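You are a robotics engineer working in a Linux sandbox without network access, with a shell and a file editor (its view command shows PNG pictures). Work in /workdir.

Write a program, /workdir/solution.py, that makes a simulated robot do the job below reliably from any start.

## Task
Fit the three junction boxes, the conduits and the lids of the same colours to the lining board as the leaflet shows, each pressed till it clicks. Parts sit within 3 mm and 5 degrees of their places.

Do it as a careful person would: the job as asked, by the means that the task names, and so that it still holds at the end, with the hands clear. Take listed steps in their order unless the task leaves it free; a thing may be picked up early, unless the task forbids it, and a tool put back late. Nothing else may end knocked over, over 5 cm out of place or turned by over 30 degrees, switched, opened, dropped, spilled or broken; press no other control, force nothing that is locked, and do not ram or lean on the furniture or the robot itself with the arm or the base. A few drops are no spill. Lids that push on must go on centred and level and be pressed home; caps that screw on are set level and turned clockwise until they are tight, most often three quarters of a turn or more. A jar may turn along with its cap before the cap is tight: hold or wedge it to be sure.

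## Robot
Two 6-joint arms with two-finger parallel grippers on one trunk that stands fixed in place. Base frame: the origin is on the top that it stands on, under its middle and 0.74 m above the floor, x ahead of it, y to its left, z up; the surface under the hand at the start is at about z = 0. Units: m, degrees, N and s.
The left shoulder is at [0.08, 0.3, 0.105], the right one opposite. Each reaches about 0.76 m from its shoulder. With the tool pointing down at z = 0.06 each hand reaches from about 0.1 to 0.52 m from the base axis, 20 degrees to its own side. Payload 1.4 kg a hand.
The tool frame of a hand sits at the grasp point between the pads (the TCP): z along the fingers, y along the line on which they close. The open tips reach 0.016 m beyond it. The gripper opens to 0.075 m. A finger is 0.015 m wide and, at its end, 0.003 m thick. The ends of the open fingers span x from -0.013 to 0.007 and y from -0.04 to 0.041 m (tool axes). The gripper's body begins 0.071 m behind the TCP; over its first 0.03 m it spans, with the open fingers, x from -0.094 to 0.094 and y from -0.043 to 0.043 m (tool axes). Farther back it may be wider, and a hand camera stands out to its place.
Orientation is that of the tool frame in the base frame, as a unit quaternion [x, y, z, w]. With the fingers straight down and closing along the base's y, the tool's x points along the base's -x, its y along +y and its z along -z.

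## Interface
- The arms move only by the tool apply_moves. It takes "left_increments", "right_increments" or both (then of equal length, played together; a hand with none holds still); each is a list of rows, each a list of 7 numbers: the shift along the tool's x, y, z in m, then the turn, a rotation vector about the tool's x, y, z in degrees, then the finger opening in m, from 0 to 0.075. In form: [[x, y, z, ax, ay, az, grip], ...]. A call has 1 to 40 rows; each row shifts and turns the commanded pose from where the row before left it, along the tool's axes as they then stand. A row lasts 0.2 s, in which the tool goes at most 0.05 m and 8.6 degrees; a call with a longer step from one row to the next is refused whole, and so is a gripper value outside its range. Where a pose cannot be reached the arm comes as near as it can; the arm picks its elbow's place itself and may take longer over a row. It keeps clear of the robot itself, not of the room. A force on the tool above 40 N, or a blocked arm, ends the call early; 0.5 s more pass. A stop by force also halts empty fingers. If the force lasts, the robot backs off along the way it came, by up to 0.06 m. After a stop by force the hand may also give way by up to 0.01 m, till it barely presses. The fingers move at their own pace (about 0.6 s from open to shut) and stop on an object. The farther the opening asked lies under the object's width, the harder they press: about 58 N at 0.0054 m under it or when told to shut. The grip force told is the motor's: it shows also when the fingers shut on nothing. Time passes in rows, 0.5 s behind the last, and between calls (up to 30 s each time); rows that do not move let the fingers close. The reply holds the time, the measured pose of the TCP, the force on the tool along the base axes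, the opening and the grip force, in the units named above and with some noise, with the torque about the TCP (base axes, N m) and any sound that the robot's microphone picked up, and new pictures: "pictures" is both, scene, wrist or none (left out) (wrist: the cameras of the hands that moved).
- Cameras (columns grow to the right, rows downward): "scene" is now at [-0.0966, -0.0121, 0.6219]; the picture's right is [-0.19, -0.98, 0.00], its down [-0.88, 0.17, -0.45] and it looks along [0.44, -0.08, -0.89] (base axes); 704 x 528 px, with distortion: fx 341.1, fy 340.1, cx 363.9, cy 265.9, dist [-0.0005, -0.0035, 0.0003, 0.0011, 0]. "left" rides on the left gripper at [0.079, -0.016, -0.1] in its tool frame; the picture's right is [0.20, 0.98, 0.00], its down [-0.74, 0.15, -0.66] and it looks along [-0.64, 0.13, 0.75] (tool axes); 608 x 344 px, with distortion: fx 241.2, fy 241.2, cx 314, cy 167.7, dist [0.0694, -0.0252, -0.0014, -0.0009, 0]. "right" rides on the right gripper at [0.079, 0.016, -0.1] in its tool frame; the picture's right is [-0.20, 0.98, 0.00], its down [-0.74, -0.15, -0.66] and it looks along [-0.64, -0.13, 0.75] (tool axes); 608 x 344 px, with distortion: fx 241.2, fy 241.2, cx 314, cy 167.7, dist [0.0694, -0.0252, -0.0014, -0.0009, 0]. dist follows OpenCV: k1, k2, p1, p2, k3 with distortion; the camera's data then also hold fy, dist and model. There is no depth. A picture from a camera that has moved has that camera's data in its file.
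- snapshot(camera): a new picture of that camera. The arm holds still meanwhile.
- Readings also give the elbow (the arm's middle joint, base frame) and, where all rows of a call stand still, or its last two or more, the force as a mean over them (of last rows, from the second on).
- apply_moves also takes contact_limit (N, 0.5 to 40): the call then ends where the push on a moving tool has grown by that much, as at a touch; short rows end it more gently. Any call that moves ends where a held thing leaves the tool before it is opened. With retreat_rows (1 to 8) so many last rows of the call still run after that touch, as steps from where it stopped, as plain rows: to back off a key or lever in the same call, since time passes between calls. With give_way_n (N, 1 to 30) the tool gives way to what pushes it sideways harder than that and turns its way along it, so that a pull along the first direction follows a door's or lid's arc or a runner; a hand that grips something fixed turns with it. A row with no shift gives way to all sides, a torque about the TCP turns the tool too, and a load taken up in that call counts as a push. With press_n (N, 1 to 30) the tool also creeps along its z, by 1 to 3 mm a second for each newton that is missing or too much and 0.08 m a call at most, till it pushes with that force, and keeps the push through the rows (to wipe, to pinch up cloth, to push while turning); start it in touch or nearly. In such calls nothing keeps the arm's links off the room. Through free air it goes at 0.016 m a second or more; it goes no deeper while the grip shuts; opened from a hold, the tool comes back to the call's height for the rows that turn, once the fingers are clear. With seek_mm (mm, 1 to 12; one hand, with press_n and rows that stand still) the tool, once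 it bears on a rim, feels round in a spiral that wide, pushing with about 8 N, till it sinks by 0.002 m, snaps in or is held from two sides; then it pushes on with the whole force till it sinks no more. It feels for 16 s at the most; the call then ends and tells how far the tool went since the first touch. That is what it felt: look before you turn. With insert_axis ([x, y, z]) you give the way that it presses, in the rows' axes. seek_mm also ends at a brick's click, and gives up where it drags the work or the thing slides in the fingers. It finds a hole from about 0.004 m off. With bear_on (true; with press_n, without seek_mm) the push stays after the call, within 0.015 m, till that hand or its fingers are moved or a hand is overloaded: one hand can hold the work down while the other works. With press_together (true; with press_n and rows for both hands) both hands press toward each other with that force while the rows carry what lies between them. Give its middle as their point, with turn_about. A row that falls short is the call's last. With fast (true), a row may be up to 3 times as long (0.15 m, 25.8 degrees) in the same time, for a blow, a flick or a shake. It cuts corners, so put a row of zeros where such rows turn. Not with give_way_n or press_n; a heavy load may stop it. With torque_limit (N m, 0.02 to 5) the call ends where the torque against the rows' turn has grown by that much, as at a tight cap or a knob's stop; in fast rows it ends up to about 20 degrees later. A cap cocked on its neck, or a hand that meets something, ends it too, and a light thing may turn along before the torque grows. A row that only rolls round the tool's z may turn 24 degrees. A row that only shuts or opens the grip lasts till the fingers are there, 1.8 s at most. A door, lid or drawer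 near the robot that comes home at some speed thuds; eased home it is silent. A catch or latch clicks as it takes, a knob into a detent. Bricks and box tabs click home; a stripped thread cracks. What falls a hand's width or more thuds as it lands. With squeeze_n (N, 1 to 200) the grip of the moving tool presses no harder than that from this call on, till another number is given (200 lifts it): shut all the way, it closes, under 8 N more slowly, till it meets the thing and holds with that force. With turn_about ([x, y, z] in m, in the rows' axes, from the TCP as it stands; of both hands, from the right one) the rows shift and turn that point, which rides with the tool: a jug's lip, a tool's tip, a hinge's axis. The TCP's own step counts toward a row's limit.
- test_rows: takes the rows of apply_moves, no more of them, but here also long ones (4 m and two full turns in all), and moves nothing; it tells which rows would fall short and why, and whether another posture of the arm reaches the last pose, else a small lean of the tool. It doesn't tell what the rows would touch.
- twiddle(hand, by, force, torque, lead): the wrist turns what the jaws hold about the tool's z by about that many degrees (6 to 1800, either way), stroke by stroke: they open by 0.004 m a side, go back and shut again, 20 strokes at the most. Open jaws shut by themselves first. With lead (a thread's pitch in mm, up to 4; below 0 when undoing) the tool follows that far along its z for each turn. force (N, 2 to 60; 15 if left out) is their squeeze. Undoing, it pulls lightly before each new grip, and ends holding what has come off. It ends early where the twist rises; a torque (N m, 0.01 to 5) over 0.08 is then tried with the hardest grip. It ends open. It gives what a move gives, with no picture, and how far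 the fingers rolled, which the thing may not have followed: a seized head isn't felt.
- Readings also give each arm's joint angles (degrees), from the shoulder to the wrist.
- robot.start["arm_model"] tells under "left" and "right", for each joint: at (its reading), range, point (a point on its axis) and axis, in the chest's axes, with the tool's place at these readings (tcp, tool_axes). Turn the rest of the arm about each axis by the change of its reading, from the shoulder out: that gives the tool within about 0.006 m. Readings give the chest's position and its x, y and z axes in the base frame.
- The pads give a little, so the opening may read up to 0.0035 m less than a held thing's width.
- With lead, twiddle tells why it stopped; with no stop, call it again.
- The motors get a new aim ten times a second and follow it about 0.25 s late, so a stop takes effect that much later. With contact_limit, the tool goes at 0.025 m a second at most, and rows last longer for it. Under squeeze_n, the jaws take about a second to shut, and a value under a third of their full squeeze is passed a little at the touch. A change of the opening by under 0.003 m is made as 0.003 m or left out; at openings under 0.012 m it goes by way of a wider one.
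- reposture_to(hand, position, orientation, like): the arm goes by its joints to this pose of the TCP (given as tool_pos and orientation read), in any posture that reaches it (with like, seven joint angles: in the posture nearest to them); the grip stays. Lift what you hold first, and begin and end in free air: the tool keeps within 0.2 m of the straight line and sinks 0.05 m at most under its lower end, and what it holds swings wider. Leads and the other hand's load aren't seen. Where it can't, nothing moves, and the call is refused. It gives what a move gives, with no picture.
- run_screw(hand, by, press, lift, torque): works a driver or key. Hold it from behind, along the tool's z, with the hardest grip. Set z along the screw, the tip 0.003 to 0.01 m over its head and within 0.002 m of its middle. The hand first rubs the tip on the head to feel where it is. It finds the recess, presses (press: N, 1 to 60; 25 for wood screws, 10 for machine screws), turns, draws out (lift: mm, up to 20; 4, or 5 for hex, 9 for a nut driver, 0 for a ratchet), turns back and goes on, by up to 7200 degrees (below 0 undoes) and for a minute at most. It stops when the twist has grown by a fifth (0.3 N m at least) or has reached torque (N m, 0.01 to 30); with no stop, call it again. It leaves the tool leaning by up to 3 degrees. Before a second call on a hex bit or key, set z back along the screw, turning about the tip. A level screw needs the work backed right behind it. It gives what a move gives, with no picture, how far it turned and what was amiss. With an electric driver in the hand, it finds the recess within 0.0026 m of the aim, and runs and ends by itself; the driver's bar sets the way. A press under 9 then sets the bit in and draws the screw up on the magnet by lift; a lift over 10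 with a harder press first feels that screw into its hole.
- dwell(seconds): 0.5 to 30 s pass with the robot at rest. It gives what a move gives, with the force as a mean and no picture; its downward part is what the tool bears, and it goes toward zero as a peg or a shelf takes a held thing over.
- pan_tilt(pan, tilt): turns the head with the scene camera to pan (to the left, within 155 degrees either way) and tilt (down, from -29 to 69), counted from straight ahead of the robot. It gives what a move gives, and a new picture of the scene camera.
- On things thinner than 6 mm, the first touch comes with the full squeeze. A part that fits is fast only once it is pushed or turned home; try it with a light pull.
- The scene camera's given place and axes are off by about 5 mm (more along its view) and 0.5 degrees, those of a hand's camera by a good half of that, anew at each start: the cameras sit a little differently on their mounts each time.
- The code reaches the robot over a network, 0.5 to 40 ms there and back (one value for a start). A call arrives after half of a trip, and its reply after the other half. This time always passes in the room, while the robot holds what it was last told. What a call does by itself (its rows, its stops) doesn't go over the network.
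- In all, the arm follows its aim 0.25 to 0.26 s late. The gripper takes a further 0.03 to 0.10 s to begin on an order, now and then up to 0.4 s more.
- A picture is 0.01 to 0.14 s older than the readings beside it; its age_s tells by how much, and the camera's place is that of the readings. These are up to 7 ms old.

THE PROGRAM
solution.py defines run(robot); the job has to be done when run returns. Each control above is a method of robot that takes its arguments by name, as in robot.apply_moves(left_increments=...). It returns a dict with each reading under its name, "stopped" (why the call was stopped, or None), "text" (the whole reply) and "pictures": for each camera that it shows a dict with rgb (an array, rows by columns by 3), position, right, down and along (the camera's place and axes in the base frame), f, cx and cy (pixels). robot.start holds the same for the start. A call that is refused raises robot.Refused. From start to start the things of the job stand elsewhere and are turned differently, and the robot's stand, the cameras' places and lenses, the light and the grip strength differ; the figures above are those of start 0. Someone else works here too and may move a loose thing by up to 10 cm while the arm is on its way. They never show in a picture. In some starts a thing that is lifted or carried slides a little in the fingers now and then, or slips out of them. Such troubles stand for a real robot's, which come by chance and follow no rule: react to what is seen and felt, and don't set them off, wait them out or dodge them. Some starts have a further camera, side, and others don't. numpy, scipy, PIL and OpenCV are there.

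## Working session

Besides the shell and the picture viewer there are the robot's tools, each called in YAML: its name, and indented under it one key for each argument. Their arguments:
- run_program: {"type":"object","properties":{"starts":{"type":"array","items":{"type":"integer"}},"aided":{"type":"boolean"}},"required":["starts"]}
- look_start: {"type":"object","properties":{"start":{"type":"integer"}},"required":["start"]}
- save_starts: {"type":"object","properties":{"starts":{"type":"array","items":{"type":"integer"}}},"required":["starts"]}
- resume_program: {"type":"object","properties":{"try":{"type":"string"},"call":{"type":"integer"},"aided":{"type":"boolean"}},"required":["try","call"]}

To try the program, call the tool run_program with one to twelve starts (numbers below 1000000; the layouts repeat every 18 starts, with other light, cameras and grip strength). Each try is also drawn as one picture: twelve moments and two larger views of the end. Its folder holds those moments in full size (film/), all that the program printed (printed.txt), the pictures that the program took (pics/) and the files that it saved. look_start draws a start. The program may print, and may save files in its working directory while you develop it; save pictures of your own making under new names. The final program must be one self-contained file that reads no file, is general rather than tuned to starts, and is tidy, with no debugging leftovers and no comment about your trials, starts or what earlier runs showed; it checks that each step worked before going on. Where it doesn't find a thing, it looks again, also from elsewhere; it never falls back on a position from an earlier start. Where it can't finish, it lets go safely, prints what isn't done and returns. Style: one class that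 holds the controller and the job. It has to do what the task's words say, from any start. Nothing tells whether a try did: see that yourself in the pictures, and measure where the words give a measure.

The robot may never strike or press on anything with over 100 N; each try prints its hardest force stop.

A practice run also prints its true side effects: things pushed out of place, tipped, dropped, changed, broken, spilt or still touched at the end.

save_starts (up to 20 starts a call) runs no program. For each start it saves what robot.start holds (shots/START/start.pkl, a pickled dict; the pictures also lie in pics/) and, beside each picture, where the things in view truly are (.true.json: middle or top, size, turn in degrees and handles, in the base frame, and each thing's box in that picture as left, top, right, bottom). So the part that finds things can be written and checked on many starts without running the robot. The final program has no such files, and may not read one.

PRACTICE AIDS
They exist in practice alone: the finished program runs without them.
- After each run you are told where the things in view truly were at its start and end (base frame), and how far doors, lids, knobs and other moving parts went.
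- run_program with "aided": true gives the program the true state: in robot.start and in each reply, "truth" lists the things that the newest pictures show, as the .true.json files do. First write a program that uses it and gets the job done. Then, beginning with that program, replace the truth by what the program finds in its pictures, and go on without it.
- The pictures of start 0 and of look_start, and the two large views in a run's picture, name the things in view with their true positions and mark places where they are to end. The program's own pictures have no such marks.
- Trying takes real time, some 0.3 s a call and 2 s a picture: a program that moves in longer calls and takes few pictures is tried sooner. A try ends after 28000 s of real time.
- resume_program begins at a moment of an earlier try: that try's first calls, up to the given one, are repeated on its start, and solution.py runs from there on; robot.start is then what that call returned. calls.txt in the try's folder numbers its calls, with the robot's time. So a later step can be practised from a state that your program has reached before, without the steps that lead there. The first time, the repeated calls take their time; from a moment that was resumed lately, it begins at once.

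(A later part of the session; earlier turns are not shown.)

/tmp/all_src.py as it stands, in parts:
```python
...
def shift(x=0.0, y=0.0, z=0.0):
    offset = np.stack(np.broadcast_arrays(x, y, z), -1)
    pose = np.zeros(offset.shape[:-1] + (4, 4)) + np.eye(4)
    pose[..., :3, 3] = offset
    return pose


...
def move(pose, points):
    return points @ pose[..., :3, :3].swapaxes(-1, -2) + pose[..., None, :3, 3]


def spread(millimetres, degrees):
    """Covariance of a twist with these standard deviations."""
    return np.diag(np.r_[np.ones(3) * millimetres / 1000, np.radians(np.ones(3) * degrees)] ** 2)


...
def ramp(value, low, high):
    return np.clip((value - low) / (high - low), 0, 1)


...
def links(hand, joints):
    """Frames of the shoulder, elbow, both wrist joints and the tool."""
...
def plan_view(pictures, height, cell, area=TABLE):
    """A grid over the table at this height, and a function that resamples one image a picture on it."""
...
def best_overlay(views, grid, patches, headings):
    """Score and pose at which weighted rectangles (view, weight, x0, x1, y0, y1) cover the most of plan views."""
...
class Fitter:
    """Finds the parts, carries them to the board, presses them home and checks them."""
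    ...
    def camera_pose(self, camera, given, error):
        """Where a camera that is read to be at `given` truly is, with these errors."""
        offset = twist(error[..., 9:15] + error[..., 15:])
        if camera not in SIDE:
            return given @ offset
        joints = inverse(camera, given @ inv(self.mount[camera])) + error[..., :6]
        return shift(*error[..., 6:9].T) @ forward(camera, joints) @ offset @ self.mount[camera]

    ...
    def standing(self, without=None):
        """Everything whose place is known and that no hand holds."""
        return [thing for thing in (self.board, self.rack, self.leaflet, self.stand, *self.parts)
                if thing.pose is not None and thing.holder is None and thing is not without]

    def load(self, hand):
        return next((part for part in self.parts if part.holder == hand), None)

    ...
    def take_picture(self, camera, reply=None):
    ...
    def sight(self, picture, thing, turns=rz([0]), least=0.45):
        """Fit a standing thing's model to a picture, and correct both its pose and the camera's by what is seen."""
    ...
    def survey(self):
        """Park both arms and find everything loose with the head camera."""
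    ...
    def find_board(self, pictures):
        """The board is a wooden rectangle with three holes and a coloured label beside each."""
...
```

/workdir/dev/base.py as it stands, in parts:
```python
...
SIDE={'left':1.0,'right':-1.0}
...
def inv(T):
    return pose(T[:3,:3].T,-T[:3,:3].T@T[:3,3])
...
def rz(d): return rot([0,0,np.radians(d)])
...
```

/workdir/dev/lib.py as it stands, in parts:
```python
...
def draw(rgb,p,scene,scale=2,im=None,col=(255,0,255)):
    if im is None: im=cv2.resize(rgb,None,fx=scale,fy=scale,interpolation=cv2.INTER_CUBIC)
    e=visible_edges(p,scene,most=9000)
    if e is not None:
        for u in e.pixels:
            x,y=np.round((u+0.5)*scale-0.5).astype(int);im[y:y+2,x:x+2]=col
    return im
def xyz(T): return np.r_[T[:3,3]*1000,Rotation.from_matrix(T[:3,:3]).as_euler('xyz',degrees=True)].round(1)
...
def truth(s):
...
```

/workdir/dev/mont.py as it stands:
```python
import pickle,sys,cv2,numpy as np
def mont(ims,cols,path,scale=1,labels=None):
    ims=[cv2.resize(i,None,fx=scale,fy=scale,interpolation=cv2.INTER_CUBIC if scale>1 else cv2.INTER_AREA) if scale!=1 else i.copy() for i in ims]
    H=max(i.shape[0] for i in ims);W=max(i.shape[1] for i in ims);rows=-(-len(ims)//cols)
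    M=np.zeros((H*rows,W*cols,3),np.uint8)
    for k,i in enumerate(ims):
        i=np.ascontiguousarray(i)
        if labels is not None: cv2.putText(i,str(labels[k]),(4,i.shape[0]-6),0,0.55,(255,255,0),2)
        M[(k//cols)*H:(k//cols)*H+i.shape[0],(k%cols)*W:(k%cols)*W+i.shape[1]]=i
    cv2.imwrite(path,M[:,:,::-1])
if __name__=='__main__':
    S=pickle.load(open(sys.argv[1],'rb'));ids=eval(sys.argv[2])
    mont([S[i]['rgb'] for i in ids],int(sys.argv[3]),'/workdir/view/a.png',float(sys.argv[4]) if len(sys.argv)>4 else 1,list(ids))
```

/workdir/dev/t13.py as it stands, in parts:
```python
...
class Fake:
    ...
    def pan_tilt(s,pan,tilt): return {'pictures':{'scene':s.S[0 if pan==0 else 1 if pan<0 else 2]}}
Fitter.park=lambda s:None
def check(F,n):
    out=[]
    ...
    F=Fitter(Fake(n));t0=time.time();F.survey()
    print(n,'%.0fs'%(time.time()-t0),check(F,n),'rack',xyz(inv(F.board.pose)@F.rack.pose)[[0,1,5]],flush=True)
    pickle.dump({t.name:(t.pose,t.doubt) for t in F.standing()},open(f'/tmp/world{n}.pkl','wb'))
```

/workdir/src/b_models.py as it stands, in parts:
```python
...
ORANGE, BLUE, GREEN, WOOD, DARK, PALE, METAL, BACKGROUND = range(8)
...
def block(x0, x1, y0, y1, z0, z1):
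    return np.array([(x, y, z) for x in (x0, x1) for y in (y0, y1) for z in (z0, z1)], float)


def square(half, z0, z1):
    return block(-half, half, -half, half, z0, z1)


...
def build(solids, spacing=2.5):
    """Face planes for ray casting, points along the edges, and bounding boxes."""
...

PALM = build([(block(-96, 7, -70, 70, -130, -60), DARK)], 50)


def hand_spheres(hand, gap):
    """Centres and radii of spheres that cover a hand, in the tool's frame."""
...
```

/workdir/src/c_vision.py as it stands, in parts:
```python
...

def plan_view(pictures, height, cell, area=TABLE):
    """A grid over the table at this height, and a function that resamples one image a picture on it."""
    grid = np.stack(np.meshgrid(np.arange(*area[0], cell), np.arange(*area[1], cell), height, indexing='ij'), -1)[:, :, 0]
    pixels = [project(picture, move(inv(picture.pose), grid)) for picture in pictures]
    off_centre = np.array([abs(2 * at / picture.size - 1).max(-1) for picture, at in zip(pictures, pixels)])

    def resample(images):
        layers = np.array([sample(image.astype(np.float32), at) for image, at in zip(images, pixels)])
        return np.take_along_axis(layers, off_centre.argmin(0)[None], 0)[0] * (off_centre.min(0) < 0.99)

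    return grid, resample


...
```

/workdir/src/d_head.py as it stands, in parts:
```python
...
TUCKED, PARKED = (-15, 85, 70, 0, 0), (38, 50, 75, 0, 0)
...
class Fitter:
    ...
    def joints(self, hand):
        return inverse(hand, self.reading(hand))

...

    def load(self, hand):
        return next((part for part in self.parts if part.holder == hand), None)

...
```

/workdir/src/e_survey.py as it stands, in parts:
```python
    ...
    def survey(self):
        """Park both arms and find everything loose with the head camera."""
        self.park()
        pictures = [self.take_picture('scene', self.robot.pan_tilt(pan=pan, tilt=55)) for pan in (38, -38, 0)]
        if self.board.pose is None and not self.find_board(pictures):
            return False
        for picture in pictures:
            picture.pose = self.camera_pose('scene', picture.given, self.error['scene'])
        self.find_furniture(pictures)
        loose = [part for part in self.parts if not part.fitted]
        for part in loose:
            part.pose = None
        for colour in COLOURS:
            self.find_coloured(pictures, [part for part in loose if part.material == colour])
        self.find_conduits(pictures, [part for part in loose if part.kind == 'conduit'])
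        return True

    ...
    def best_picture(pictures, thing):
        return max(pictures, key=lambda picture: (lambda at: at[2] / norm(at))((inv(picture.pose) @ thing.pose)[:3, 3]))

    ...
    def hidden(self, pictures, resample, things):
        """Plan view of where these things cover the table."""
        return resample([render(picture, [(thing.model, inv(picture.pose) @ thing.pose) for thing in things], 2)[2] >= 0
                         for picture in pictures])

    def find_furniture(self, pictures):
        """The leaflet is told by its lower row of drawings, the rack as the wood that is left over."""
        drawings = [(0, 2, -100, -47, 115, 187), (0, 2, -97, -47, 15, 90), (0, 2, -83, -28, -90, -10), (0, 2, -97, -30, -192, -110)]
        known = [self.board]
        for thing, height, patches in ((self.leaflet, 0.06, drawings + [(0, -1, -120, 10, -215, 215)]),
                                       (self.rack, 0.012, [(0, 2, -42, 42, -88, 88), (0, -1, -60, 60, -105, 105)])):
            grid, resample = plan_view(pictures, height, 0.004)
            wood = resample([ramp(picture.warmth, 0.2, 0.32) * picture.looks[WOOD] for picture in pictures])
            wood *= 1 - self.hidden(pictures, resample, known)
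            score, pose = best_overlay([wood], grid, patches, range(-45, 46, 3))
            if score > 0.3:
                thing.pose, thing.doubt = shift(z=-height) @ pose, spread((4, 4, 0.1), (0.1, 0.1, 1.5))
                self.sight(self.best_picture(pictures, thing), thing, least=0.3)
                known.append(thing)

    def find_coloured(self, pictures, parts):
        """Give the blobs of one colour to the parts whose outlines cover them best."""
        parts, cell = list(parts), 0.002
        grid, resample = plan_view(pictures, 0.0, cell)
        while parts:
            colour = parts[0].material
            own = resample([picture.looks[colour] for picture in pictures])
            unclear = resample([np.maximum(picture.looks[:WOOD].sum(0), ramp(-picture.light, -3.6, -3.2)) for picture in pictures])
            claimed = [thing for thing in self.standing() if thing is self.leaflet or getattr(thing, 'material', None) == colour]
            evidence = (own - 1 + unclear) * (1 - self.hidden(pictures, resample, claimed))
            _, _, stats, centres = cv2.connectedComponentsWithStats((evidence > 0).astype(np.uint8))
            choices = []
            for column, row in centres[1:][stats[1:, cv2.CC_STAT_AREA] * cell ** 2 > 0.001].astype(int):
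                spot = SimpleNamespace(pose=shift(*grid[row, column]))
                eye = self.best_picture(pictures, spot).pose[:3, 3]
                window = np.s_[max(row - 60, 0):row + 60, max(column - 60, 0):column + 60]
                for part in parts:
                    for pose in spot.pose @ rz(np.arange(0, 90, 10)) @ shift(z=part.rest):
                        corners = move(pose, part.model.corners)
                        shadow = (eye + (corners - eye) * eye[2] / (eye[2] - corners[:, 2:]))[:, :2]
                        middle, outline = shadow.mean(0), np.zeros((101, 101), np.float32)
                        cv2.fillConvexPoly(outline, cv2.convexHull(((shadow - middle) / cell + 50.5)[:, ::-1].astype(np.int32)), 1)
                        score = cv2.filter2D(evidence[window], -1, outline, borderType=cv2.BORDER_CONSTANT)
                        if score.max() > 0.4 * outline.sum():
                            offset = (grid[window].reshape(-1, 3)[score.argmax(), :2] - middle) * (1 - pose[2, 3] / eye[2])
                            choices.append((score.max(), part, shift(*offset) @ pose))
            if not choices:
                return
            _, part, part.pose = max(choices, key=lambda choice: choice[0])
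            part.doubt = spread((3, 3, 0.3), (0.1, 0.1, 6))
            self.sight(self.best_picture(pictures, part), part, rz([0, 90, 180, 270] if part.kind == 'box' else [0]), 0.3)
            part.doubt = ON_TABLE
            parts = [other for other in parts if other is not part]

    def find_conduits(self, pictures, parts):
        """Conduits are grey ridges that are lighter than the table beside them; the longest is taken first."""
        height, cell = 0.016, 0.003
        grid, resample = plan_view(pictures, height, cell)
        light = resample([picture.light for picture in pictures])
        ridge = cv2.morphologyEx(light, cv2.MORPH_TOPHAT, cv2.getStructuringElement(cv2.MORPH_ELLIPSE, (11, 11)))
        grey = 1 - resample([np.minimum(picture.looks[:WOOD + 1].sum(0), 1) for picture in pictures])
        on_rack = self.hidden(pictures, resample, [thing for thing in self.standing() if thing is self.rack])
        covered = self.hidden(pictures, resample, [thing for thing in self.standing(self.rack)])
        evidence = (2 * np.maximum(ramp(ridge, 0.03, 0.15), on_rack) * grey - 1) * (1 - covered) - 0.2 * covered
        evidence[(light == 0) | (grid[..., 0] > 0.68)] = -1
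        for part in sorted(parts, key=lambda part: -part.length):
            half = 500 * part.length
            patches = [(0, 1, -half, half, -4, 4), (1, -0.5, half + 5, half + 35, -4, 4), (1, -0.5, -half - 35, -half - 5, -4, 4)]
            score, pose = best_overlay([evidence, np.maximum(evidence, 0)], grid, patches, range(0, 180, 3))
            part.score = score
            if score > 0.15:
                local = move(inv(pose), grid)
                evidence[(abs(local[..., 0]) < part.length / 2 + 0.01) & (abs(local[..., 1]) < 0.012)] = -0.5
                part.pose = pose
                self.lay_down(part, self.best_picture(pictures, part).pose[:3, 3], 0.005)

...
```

View /workdir/view/a.png

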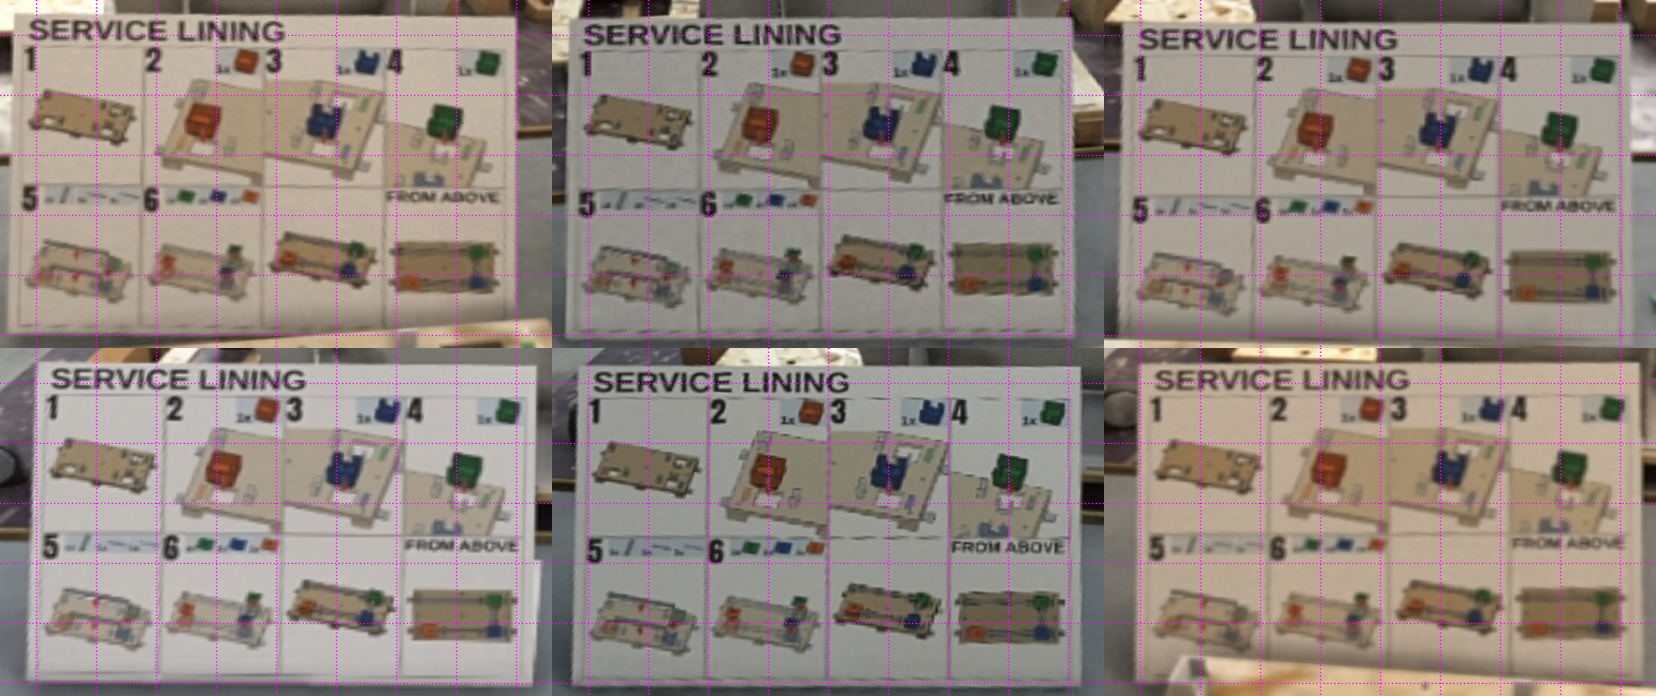

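```bash
cd /workdir; python3 - <<'E'
import re
p='src/e_survey.py';s=open(p).read()
a=s.index('    def find_furniture');b=s.index('    def find_coloured')
s=s[:a]+'''    def find_leaflet(self, pictures):
        """The leaflet is told by its drawings of the boxes, which lie at two heights."""
        views, patches = [], []
        for height, x, half, places in ((0.225, 29, 8, (21, -82, -182)), (0.177, 3, 12, (55, -45, -146))):
            grid, resample = plan_view(pictures, height, 0.004)
            for colour, y in zip(COLOURS, places):
                patches += [(len(views), weight, x - r, x + r, y - r, y + r) for weight, r in ((1.2, half), (-0.2, 2 * half))]
                views.append(resample([picture.looks[colour] for picture in pictures]))
        score, pose = best_overlay(views, grid, patches, range(-40, 41, 2))
        self.leaflet.score = score
        if score > 0.3:
            self.leaflet.pose = shift(z=-height) @ pose

    def find_rack(self, pictures):
        """The rack is the wood that is left over."""
        grid, resample = plan_view(pictures, 0.01, 0.004)
        wood = resample([picture.looks[WOOD] for picture in pictures])
        wood *= 1 - self.hidden(pictures, resample, self.standing(self.rack))
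        score, pose = best_overlay([wood], grid, [(0, 2, -42, 42, -88, 88), (0, -1, -60, 60, -105, 105)], range(-90, 90, 3))
        self.rack.score = score
        if score > 0.3:
            self.rack.pose, self.rack.doubt = shift(z=-0.01) @ pose, spread((4, 4, 0.1), (0.1, 0.1, 1.5))
            self.sight(self.best_picture(pictures, self.rack), self.rack, least=0.3)

'''+s[b:]
s=s.replace('''        self.find_furniture(pictures)
        loose = [part for part in self.parts if not part.fitted]
        for part in loose:
            part.pose = None
''','''        loose = [part for part in self.parts if not part.fitted]
        for part in loose:
            part.pose = None
        self.find_leaflet(pictures)
        self.find_rack(pictures)
''')
open(p,'w').write(s)
p='dev/t13.py';s=open(p).read()
s=s.replace("'rack',xyz(inv(F.board.pose)@F.rack.pose)[[0,1,5]],flush=True)","'L%.2f R%.2f'%(F.leaflet.score,F.rack.score),None if F.rack.pose is None else xyz(inv(F.board.pose)@F.rack.pose)[[0,1,5]],flush=True)")
open(p,'w').write(s)
E
cd dev; export OMP_NUM_THREADS=1; (python3 t13.py 'range(18,27)' > /tmp/o1 2>&1 & python3 t13.py 'range(27,36)' > /tmp/o2 2>&1; wait); cat /tmp/o1 /tmp/o2
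```

```text
18 8s 9,8/-93 | 10,6/2 | 11,7/89 | s 10,13,0/-1(0.99) | m -1,9,0/2(1.00) | l 3,6,0/2(0.99) | 12,5/1 | 10,4/0 | green lid MISSING | 6,5/2 L0.72 R0.72 [ 29.4 341.5   0.8]
19 9s 1,6/92 | -0,9/92 | 1,8/88 | s 4,8,-2/-3(0.98) | m -1,1,0/0(1.00) | l -1,1,0/0(1.00) | 4,5/-3 | 2,5/-4 | 2,7/0 | -4,3/1 L0.79 R0.67 [ 30.9 342.3   0.9]
20 9s -3,1/89 | -7,2/86 | -4,1/90 | s -0,0,0/-6(0.97) | m 1,-1,0/0(1.00) | l -0,-3,0/-1(1.00) | -3,0/-0 | -3,1/0 | -6,3/-7 | -4,-5/1 L0.79 R0.76 [ 36.2 341.5  -0. ]
21 9s -4,-1/93 | -3,1/91 | -4,2/90 | s -343,521,-2/-82(0.92) | m 1,-1,0/0(1.00) | l 5,-3,0/-2(1.00) | -2,-1/-2 | -3,1/1 | -4,2/-3 | -3,-8/3 L0.76 R0.76 [ 31.5 341.5   0.2]
22 8s 2,-7/90 | 1,-6/90 | -2,-2/5 | s 9,-4,0/-4(0.99) | m 7,-5,0/3(1.00) | l 11,3,0/2(1.00) | 3,-7/1 | 2,-8/-2 | -2,-4/-1 L0.65 R0.82 [ 34.8 343.4   0.8]
23 8s -2,-0/90 | -4,1/88 | -5,4/93 | s -351,324,0/-59(0.96) | m 2,-1,1/-1(0.99) | l 5,-2,0/1(1.00) | -1,2/-1 | -1,2/-2 | -3,-0/-2 | -4,-6/2 L0.81 R0.78 [ 36.  339.9  -0.1]
24 8s -2,-1/88 | -9,-2/83 | -4,-2/89 | s 4,-2,0/-3(0.97) | m 4,-10,0/0(1.00) | l 8,-6,0/0(1.00) | -2,-3/-1 | -1,0/3 | -1,-1/-1 | 3,-10/0 L0.82 R0.74 [ 32.6 338.8  -1.1]
25 8s -7,8/91 | -9,12/2 | -10,9/-4 | s -11,-5,0/2(1.00) | m -8,1,0/-2(0.97) | l -10,-1,0/0(1.00) | -5,12/3 | 3,11/7 | -1,12/14 | -1,8/-1 L0.76 R0.81 [ 29.3 325.6  -2.7]
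26 8s -4,4/91 | -4,7/92 | green box MISSING | s -7,-3,0/-3(0.99) | m -2,-4,0/0(1.00) | l 3,6,0/3(1.00) | -0,5/1 | -2,4/-1 | -1,6/-1 | 3,0/0 L0.78 R0.53 [ 39.  330.4  -3.4]
27 9s -3,-2/91 | -5,-4/175 | -3,-0/85 | s 3,-7,0/5(1.00) | m -42,-4,0/2(0.62) | l 4,-6,0/1(1.00) | -3,-3/-0 | -4,-1/0 | -4,1/-6 | -1,-11/1 L0.79 R0.90 [ 30.8 342.4   0.3]
28 9s -5,2/91 | -4,3/88 | green box MISSING | s -197,-873,0/-80(0.87) | m -2,-10,0/0(1.00) | l 1,-3,0/-1(0.99) | -0,2/-1 | -1,3/2 | -4,1/-3 | -4,-6/2 L0.80 R0.76 [ 31.5 339.   -0.7]
29 9s -3,2/-1 | -8,-5/-156 | -21,-6/97 | s 2,-2,0/4(0.99) | m -0,-2,0/2(1.00) | l 11,3,-12/0(1.00) | -1,0/-4 | -2,2/-0 | -16,-8/1 | -4,-7/4 L0.79 R0.77 [ 34.3 320.4  -1.3]
30 8s orange box MISSING | -13,8/119 | green box MISSING | s -13,-9,0/-3(0.99) | m -10,-11,0/0(1.00) | l -9,-9,0/1(1.00) | -6,10/-0 | -7,12/-1 | -13,7/5 | -4,-1/-2 L0.78 R0.79 [ 32.1 332.9   0.2]
31 9s 0,6/91 | 2,8/87 | 2,6/91 | s -3,-1,0/5(1.00) | m -2,2,0/0(1.00) | l -4,1,0/1(1.00) | 4,5/0 | 2,6/-1 | 3,5/1 | -1,0/2 L0.79 R0.75 [ 31.3 341.5   0.1]
32 8s -3,-4/92 | -0,-6/94 | -5,-5/96 | s 7,-6,-6/-10(1.00) | m 7,-10,0/0(1.00) | l 10,-3,0/-1(1.00) | -3,-7/2 | 0,-6/-0 | -4,-5/-1 | 5,-12/2 L0.78 R0.74 [ 37.7 347.7   1.2]
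33 8s 6,-4/89 | 5,-3/93 | 2,-1/2 | s 7,1,0/5(1.00) | m 11,0,0/0(1.00) | l 9,4,0/0(1.00) | 6,-4/-1 | 6,-3/-1 | 7,-5/4 L0.70 R0.70 [ 34.2 341.8  -1.7]
34 9s -5,-1/88 | -9,-2/91 | -5,2/89 | s -483,-1027,0/-27(0.96) | m 4,-1,-2/-1(0.89) | l 1,-4,0/0(1.00) | -2,2/-0 | -2,2/-0 | -3,1/2 | -5,-8/2 L0.81 R0.89 [ 34.5 339.1  -0.7]
35 8s -5,-2/-93 | -15,3/86 | -14,-1/91 | s 3,-3,0/5(1.00) | m 4,-16,0/0(1.00) | l 4,-22,0/1(1.00) | -1,0/2 | -17,-3/1 | -15,-0/-2 | 8,-3/-2 L0.76 R0.78 [ 33.8 323.8  -1.3]
```

```bash
cd /workdir/dev; cat > t17.py <<'E'
from t13 import *
ims=[]
for n in (26,28,30,29):
    F=Fitter(Fake(n));P=[F.take_picture('scene',F.robot.pan_tilt(p,55)) for p in (38,-38,0)];F.find_board(P)
    for p in P: p.pose=F.camera_pose('scene',p.given,F.error['scene'])
    grid,res=plan_view(P,0.0,0.002,((-0.05,0.6),(-0.7,0.2)))
    S=survey(n);S=[S[2],S[1],S[0]]
    rgb=np.dstack([res([s['rgb'][...,c] for s in S]) for c in range(3)]).astype(np.uint8)
    lk=np.dstack([res([p.looks[c] for p in P]) for c in (0,2,1)])
    ims+=[rgb[::-1,::-1],(lk*255).astype(np.uint8)[::-1,::-1]]
    print(n,(F.error['scene'][9:]*np.tile([1000]*3+[57.3]*3,2)).round(1))
mont(ims,4,'../view/a.png',1)
E
OMP_NUM_THREADS=1 python3 t17.py
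```

```text
26 [-0.1  1.2  5.5 -0.2  0.  -0.  -0.   0.1  0.1 -0.1  0.  -0. ]
28 [-0.1 -0.1 -3.  -0.   0.  -0.1 -0.  -0.  -0.1 -0.   0.  -0. ]
30 [ 0.1  1.3  3.2 -0.1  0.2 -0.1  0.   0.1  0.1 -0.   0.  -0. ]
29 [ 0.1  0.9  3.4 -0.2  0.   0.   0.   0.1  0.1 -0.1  0.   0. ]
```

View /workdir/view/a.png

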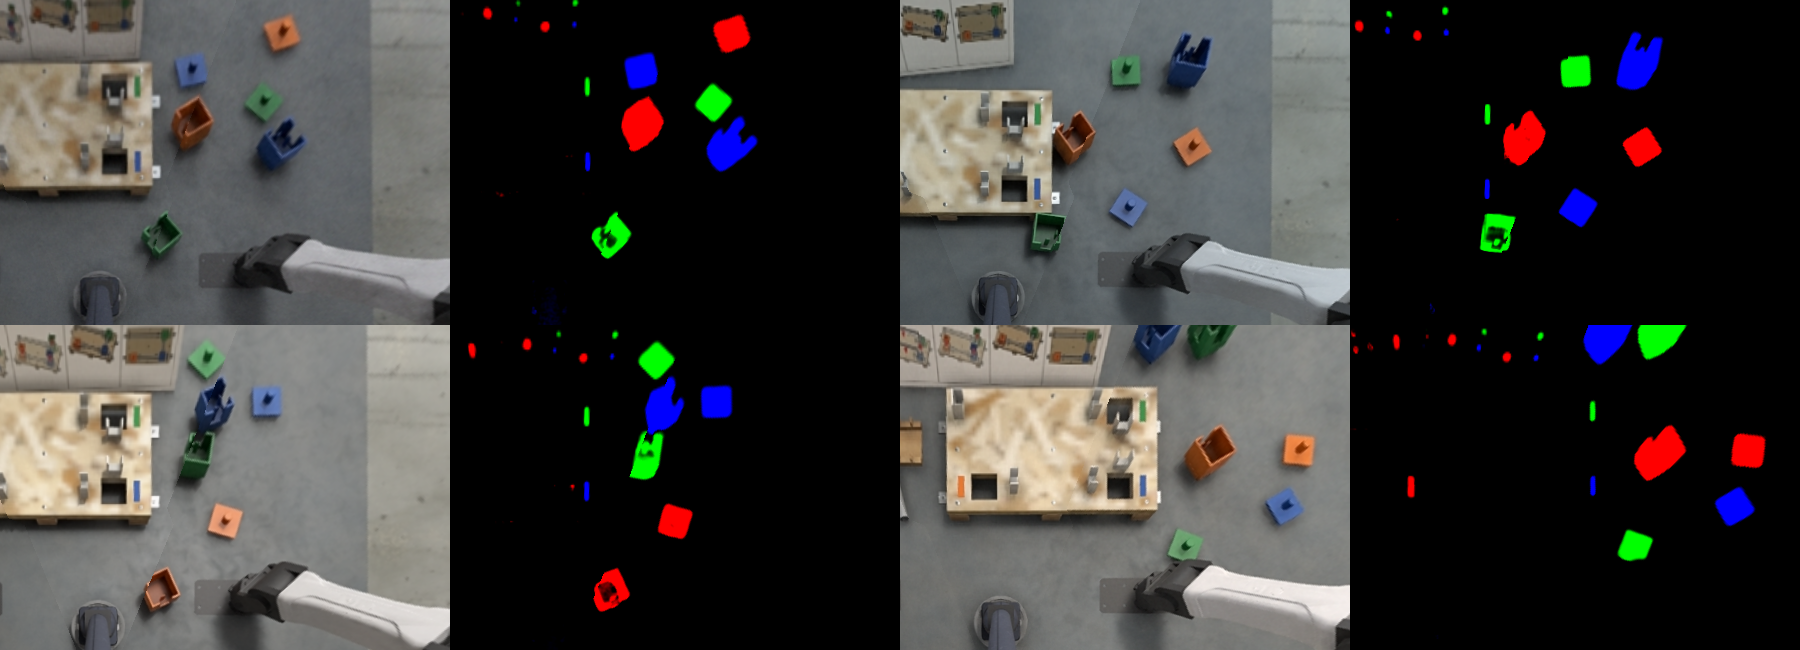

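```bash
cd /workdir/dev; cat > t18.py <<'E'
from t13 import *
ims=[]
for n in (21,23,28,34,27,32):
    W=pickle.load(open(f'/tmp/world{n}.pkl','rb'))
    F=Fitter(Fake(n));P=[F.take_picture('scene',F.robot.pan_tilt(p,55)) for p in (38,-38,0)];F.find_board(P)
    for p in P: p.pose=F.camera_pose('scene',p.given,F.error['scene'])
    grid,res=plan_view(P,0.016,0.002)
    S=survey(n);S=[S[2],S[1],S[0]]
    rgb=np.ascontiguousarray(np.dstack([res([s['rgb'][...,c] for s in S]) for c in range(3)]).astype(np.uint8))
    for k in CONDUITS:
        T=W[k+' conduit'][0]
        for e in(-1,1):
            q=move(T,np.array([e*CONDUITS[k][0]/2000,0,0]))[0];cv2.circle(rgb,(int((q[1]+0.9)/0.002),int((q[0]+0.05)/0.002)),3,(255,0,255),-1)
    ims+=[rgb[::-1,::-1]]
mont(ims,2,'../view/a.png',1,(21,23,28,34,27,32))
E
OMP_NUM_THREADS=1 python3 t18.py
```

```text
(no output)
```

View /workdir/view/a.png

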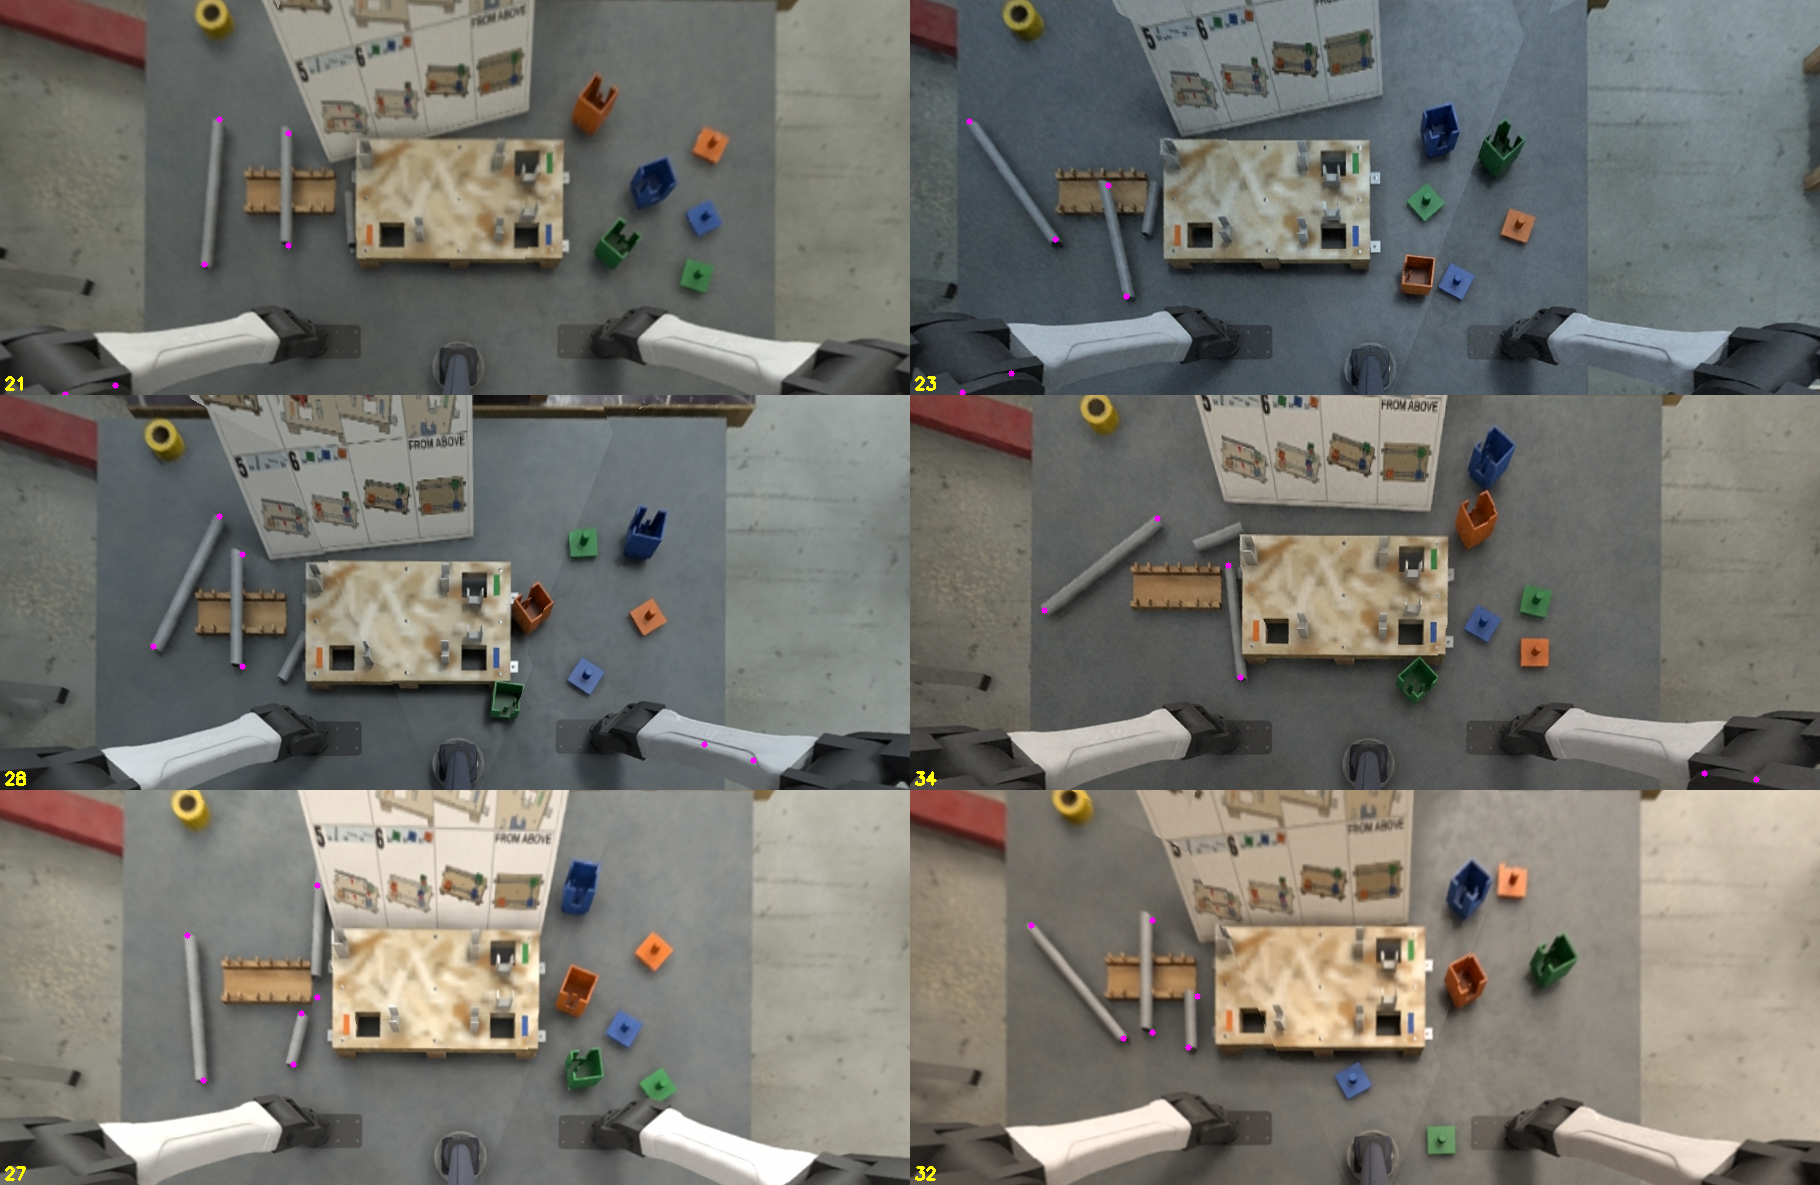

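```bash
cd /workdir; python3 - <<'E'
p='src/b_models.py';s=open(p).read()
s=s.replace('''PALM = build([(block(-96, 7, -70, 70, -130, -60), DARK)], 50)
''','''PALM = build([(block(-96, 7, -70, 70, -130, -60), DARK)], 50)
LINKS = [build([(corners, DARK)], 50) for corners in (
    square(42, -40, 300), block(-40, 270, -38, 38, -35, 95), square(42, -110, 35), square(42, -110, 0), block(-96, 100, -70, 70, -130, 15))]
''')
open(p,'w').write(s)
p='src/d_head.py';s=open(p).read()
s=s.replace('''    def load(self, hand):''','''    def arm(self, hand):
        """The links of an arm, as things that stand in the way."""
        return [SimpleNamespace(model=model, pose=pose) for model, pose in zip(LINKS, links(hand, self.joints(hand)))]

    def load(self, hand):''')
open(p,'w').write(s)
p='src/e_survey.py';s=open(p).read()
s=s.replace('''        for picture in pictures:
            picture.pose = self.camera_pose('scene', picture.given, self.error['scene'])
''','''        for picture in pictures:
            self.sight(picture, self.board)
''')
s=s.replace('''            own = resample([picture.looks[colour] for picture in pictures])
''','''            own = cv2.morphologyEx(resample([picture.looks[colour] for picture in pictures]), cv2.MORPH_CLOSE, disc(13))
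''')
s=s.replace("evidence = (own - 1 + unclear) *","evidence = (own - 1 + np.maximum(own, unclear)) *")
s=s.replace("cv2.getStructuringElement(cv2.MORPH_ELLIPSE, (11, 11))","disc(11)")
s=s.replace('''        on_rack = self.hidden(pictures, resample, [thing for thing in self.standing() if thing is self.rack])
        covered = self.hidden(pictures, resample, [thing for thing in self.standing(self.rack)])
        evidence = (2 * np.maximum(ramp(ridge, 0.03, 0.15), on_rack) * grey - 1) * (1 - covered) - 0.2 * covered
''','''        on_rack = cv2.erode(self.hidden(pictures, resample, [thing for thing in self.standing() if thing is self.rack]), disc(5))
        covered = self.hidden(pictures, resample, self.standing(self.rack) + self.arm('left') + self.arm('right'))
        evidence = (2 * np.maximum(ramp(ridge, 0.03, 0.15), on_rack) * grey - 1) * (1 - covered)
''')
s=s.replace("(light == 0) | (grid[..., 0] > 0.68)","(light == 0) | (np.hypot(grid[..., 0], abs(grid[..., 1]) - 0.3) > 0.72)")
open(p,'w').write(s)
p='src/c_vision.py';s=open(p).read()
s=s.replace('''def plan_view(''','''def disc(width):
    return cv2.getStructuringElement(cv2.MORPH_ELLIPSE, (width, width))


def plan_view(''')
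open(p,'w').write(s)
p='dev/t13.py';s=open(p).read()
s=s.replace("Fitter.park=lambda s:None","Fitter.park=lambda s:None\nFitter.joints=lambda s,h:np.r_[137*SIDE[h],PARKED]")
open(p,'w').write(s)
E
cd dev; export OMP_NUM_THREADS=1; (python3 t13.py 'range(18,27)' > /tmp/o1 2>&1 & python3 t13.py 'range(27,36)' > /tmp/o2 2>&1; wait); cat /tmp/o1 /tmp/o2
```

```text
18 9s 24,-1/-177 | 12,2/2 | 13,3/88 | s 10,13,0/-1(0.99) | m 5,12,0/2(1.00) | l 12,12,1/-2(1.00) | 19,-2/1 | 12,0/-0 | green lid MISSING | 6,1/8 L0.59 R0.74 [ 34.  342.8   1.1]
19 9s 2,5/92 | 2,8/92 | 3,6/88 | s 4,8,-2/-3(0.98) | m -2,1,0/0(1.00) | l 8,6,-12/0(1.00) | 6,3/-3 | 4,4/-4 | 6,5/1 | 0,3/1 L0.80 R0.66 [ 33.1 314.5  -1.6]
20 9s -2,1/89 | -6,2/85 | -2,0/89 | s -0,0,0/-6(0.98) | m 1,-1,0/0(1.00) | l -0,-0,0/-1(1.00) | -2,-0/-0 | -1,0/-0 | -3,3/3 | -4,-5/1 L0.78 R0.76 [ 35.9 341.9  -0.1]
21 9s -3,-0/93 | -1,-0/91 | -3,0/90 | s 6,4,-2/2(0.91) | m 4,2,0/0(1.00) | l 2,-0,0/1(1.00) | -3,-0/-2 | -1,-0/2 | -0,-1/-2 | 5,-4/-1 L0.76 R0.76 [ 32.5 343.5   0.5]
22 9s -3,-4/91 | -4,-4/90 | -8,-0/94 | s 3,-10,0/-1(0.99) | m 1,-8,0/-0(1.00) | l 8,-3,0/-1(1.00) | -2,-4/1 | -4,-5/-1 | -8,-1/5 L0.60 R0.83 [ 30.3 341.3   0.8]
23 9s -1,1/90 | -3,3/88 | -3,4/93 | s 1,-0,0/1(0.94) | m -1,-4,0/-1(0.99) | l 2,4,0/1(1.00) | 1,2/-1 | -1,2/-2 | -1,1/-2 | 0,-2/0 L0.79 R0.78 [ 34.8 340.8  -0.1]
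24 9s -1,-1/87 | -4,-2/86 | -1,-1/90 | s 7,-2,0/-3(0.93) | m 7,-1,0/0(1.00) | l 8,0,0/0(1.00) | 1,-3/-1 | 0,-2/-2 | 1,-1/-0 | 3,-10/0 L0.80 R0.74 [ 32.8 342.1   0.4]
25 9s 2,10/91 | 0,16/-88 | -0,12/87 | s -8,10,0/5(1.00) | m -5,13,0/1(0.99) | l -7,11,0/0(1.00) | 4,15/-1 | 12,10/5 | 13,11/3 | -1,8/3 L0.79 R0.81 [ 33.  335.6  -2.9]
26 9s -3,3/91 | -3,5/92 | green box MISSING | s -4,-0,0/-3(1.00) | m -2,2,0/0(1.00) | l 8,14,-12/0(1.00) | 0,3/1 | 0,2/-2 | -332,65/28 | -5,-4/4 L0.77 R0.54 [ 34.9 322.5  -3.4]
27 9s -1,-3/91 | -2,-5/178 | -1,-2/90 | s 6,-1,0/-1(1.00) | m -39,-4,0/2(0.63) | l 4,-3,0/1(1.00) | -2,-4/0 | -1,-3/0 | -2,-0/-6 | -1,-11/1 L0.79 R0.90 [ 33.2 344.2   0.3]
28 9s 0,2/91 | -0,0/88 | -3,6/90 | s -7,7,0/1(0.85) | m 1,-4,0/0(1.00) | l 1,-0,0/2(1.00) | 2,1/-0 | 3,-1/2 | 2,0/-3 | 0,-6/2 L0.79 R0.76 [ 34.5 343.    0.1]
29 9s -3,1/91 | -3,1/92 | -4,1/96 | s -1,-2,0/7(1.00) | m -0,-2,0/2(0.99) | l 8,0,-12/0(1.00) | 0,-1/-2 | -1,1/0 | -2,-0/1 | -4,-7/4 L0.79 R0.76 [ 36.3 314.4  -0.9]
30 8s 1,11/-1 | blue box MISSING | green box MISSING | s -10,0,0/-3(1.00) | m -7,1,0/0(1.00) | l -9,-0,0/1(1.00) | 2,10/-0 | -104,-9/25 | -13,5/4 | -4,-1/-2 L0.78 R0.78 [ 33.2 340.6   0.1]
31 9s 2,3/91 | 5,7/87 | 3,4/92 | s -3,2,0/2(1.00) | m -2,5,0/0(1.00) | l -1,7,0/1(1.00) | 5,4/1 | 4,4/-0 | 5,3/2 | 3,4/0 L0.77 R0.76 [ 32.7 342.5   0.4]
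32 9s 1,-8/90 | -2,-8/93 | 8,-14/180 | s 4,-9,-6/-10(1.00) | m 7,-10,0/0(1.00) | l 10,-6,0/-1(1.00) | 11,-15/-6 | 0,-6/-1 | 0,-10/-2 | 1,-12/0 L0.77 R0.74 [ 36.4 344.6   1.1]
33 9s 4,-11/89 | 1,-8/93 | -2,-6/92 | s 7,-2,0/-1(1.00) | m 11,-6,0/0(1.00) | l 9,-2,0/0(1.00) | 21,-15/0 | 2,-8/-1 | 3,-9/4 L0.75 R0.71 [ 34.2 336.6  -1.7]
34 9s -3,0/88 | -3,-2/90 | -2,2/89 | s 4,0,0/3(0.99) | m 4,5,-2/-1(0.97) | l 1,-1,0/0(1.00) | -0,0/-0 | -0,0/0 | -1,-1/2 | -1,-8/2 L0.80 R0.88 [ 35.4 343.3  -0.5]
35 9s -5,-0/87 | -1,0/87 | -3,-1/94 | s 3,-3,0/5(1.00) | m 13,0,-12/0(1.00) | l 4,-4,0/1(1.00) | -3,2/1 | -1,-0/2 | -0,0/-0 | 8,-7/0 L0.76 R0.76 [ 34.7 314.3  -1.1]
```

```bash
cd /workdir/dev; cat > t19.py <<'E'
from t13 import *
ims=[]
for n in (26,30):
    F=Fitter(Fake(n));F.survey()
    P=[F.take_picture('scene',F.robot.pan_tilt(p,55)) for p in (38,-38,0)]
    S=survey(n);S=[S[2],S[1],S[0]]
    p=P[1];im=None
    for t in truth(n):
        if t['name'] in('junction box','box lid'):
            m=F.parts[0 if t['name'][0]=='j' else 6];T=shift(*t['centre'][:2],m.rest)@rz(t['yaw'])
            im=draw(S[1]['rgb'],p,[(m.model,inv(p.pose)@T)],3,im)
    ims.append(im[450:1250,450:1300])
mont(ims,2,'../view/a.png',1)
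E
OMP_NUM_THREADS=1 python3 t19.py
```

```text
(no output)
```

View /workdir/view/a.png

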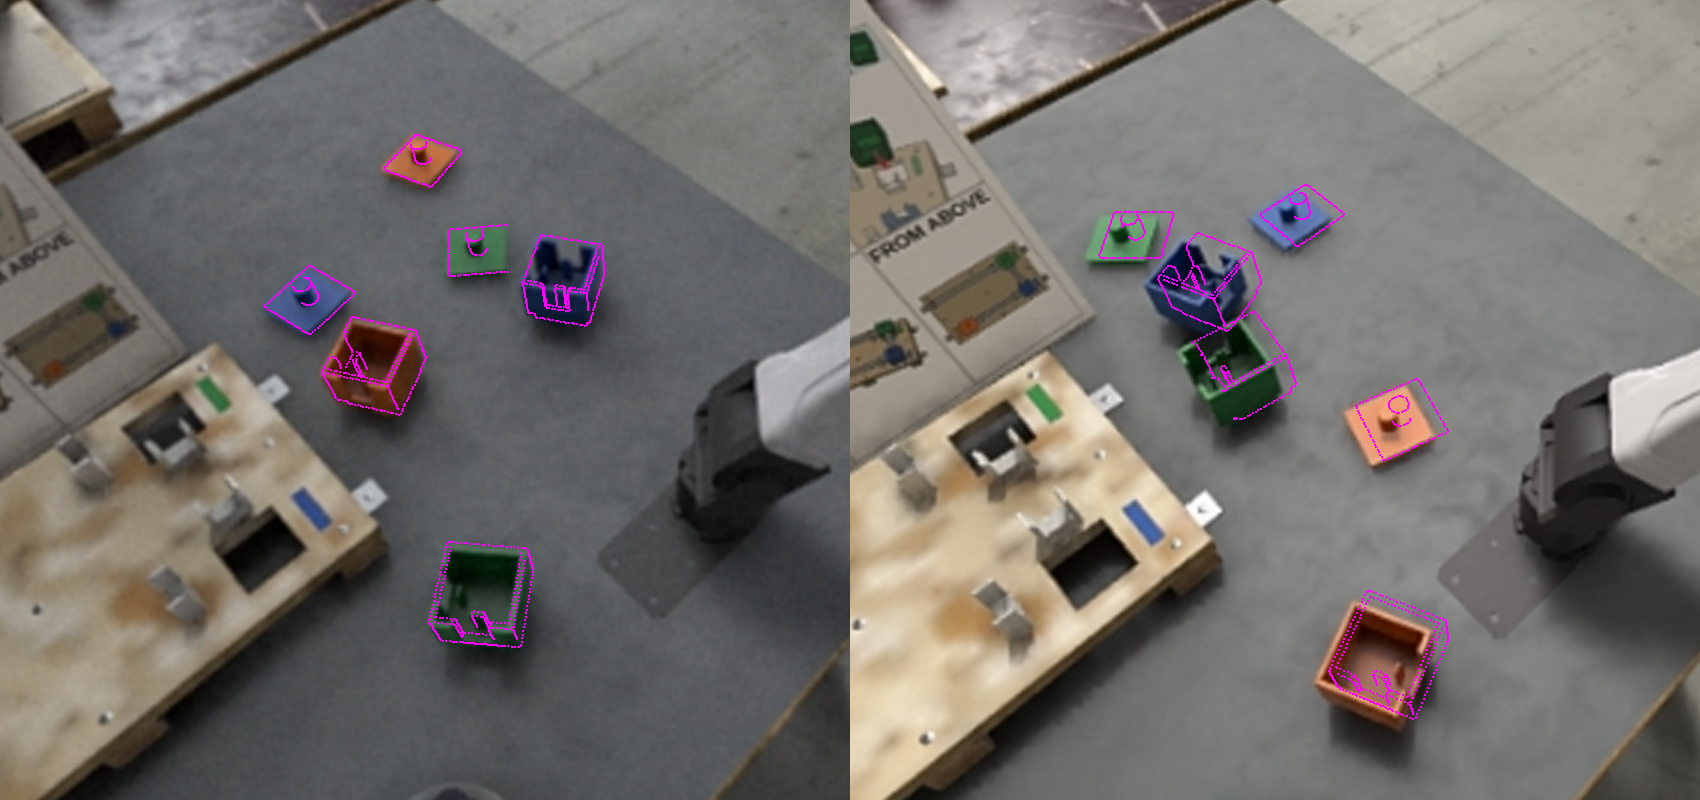

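```bash
cd /workdir/dev; cat > t19.py <<'E'
import lib
from t13 import *
src=open('../src/e_survey.py').read()
src=src.replace("            if not choices:\n","            DBG.append(evidence);print(colour,sorted({(c[1].name,round(c[2][0,3],1),round(c[2][1,3],1)):round(float(c[0])) for c in sorted(choices,key=lambda c:c[0])}.items()))\n            if not choices:\n")
lib.DBG=[]
exec('class F2(Fitter):\n'+src,lib.__dict__)
for n in (26,30):
    F=lib.F2(Fake(n));F.survey()
mont([np.dstack([(127+127*e[::-1,::-1]).astype(np.uint8)]*3) for e in [lib.DBG[i] for i in (4,5,8,10)]],2,'../view/a.png',1)
E
OMP_NUM_THREADS=1 python3 t19.py
```

```text
0 [(('orange box', np.float64(0.3), np.float64(-0.2)), 1349), (('orange lid', np.float64(0.3), np.float64(-0.2)), 915), (('orange lid', np.float64(0.4), np.float64(-0.2)), 908), (('orange lid', np.float64(0.5), np.float64(-0.4)), 871)]
0 [(('orange lid', np.float64(0.5), np.float64(-0.4)), 871)]
1 [(('blue box', np.float64(0.3), np.float64(-0.3)), 1253), (('blue lid', np.float64(0.3), np.float64(-0.4)), 903), (('blue lid', np.float64(0.3), np.float64(-0.3)), 878), (('blue lid', np.float64(0.4), np.float64(-0.2)), 789), (('blue lid', np.float64(0.5), np.float64(-0.2)), 815)]
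1 [(('blue lid', np.float64(0.4), np.float64(-0.2)), 789), (('blue lid', np.float64(0.5), np.float64(-0.2)), 815)]
2 [(('green box', np.float64(0.1), np.float64(-0.1)), 751), (('green lid', np.float64(0.1), np.float64(-0.1)), 802), (('green lid', np.float64(0.4), np.float64(-0.3)), 698)]
2 []
0 [(('orange box', np.float64(0.1), np.float64(-0.1)), 516), (('orange lid', np.float64(0.1), np.float64(-0.1)), 557), (('orange lid', np.float64(0.2), np.float64(-0.2)), 793)]
0 [(('orange box', np.float64(0.1), np.float64(-0.1)), 516)]
1 [(('blue box', np.float64(0.4), np.float64(-0.2)), 745), (('blue lid', np.float64(0.4), np.float64(-0.3)), 826), (('blue lid', np.float64(0.4), np.float64(-0.2)), 843)]
1 []
2 [(('green lid', np.float64(0.3), np.float64(-0.2)), 548), (('green lid', np.float64(0.5), np.float64(-0.2)), 659)]
2 []
```

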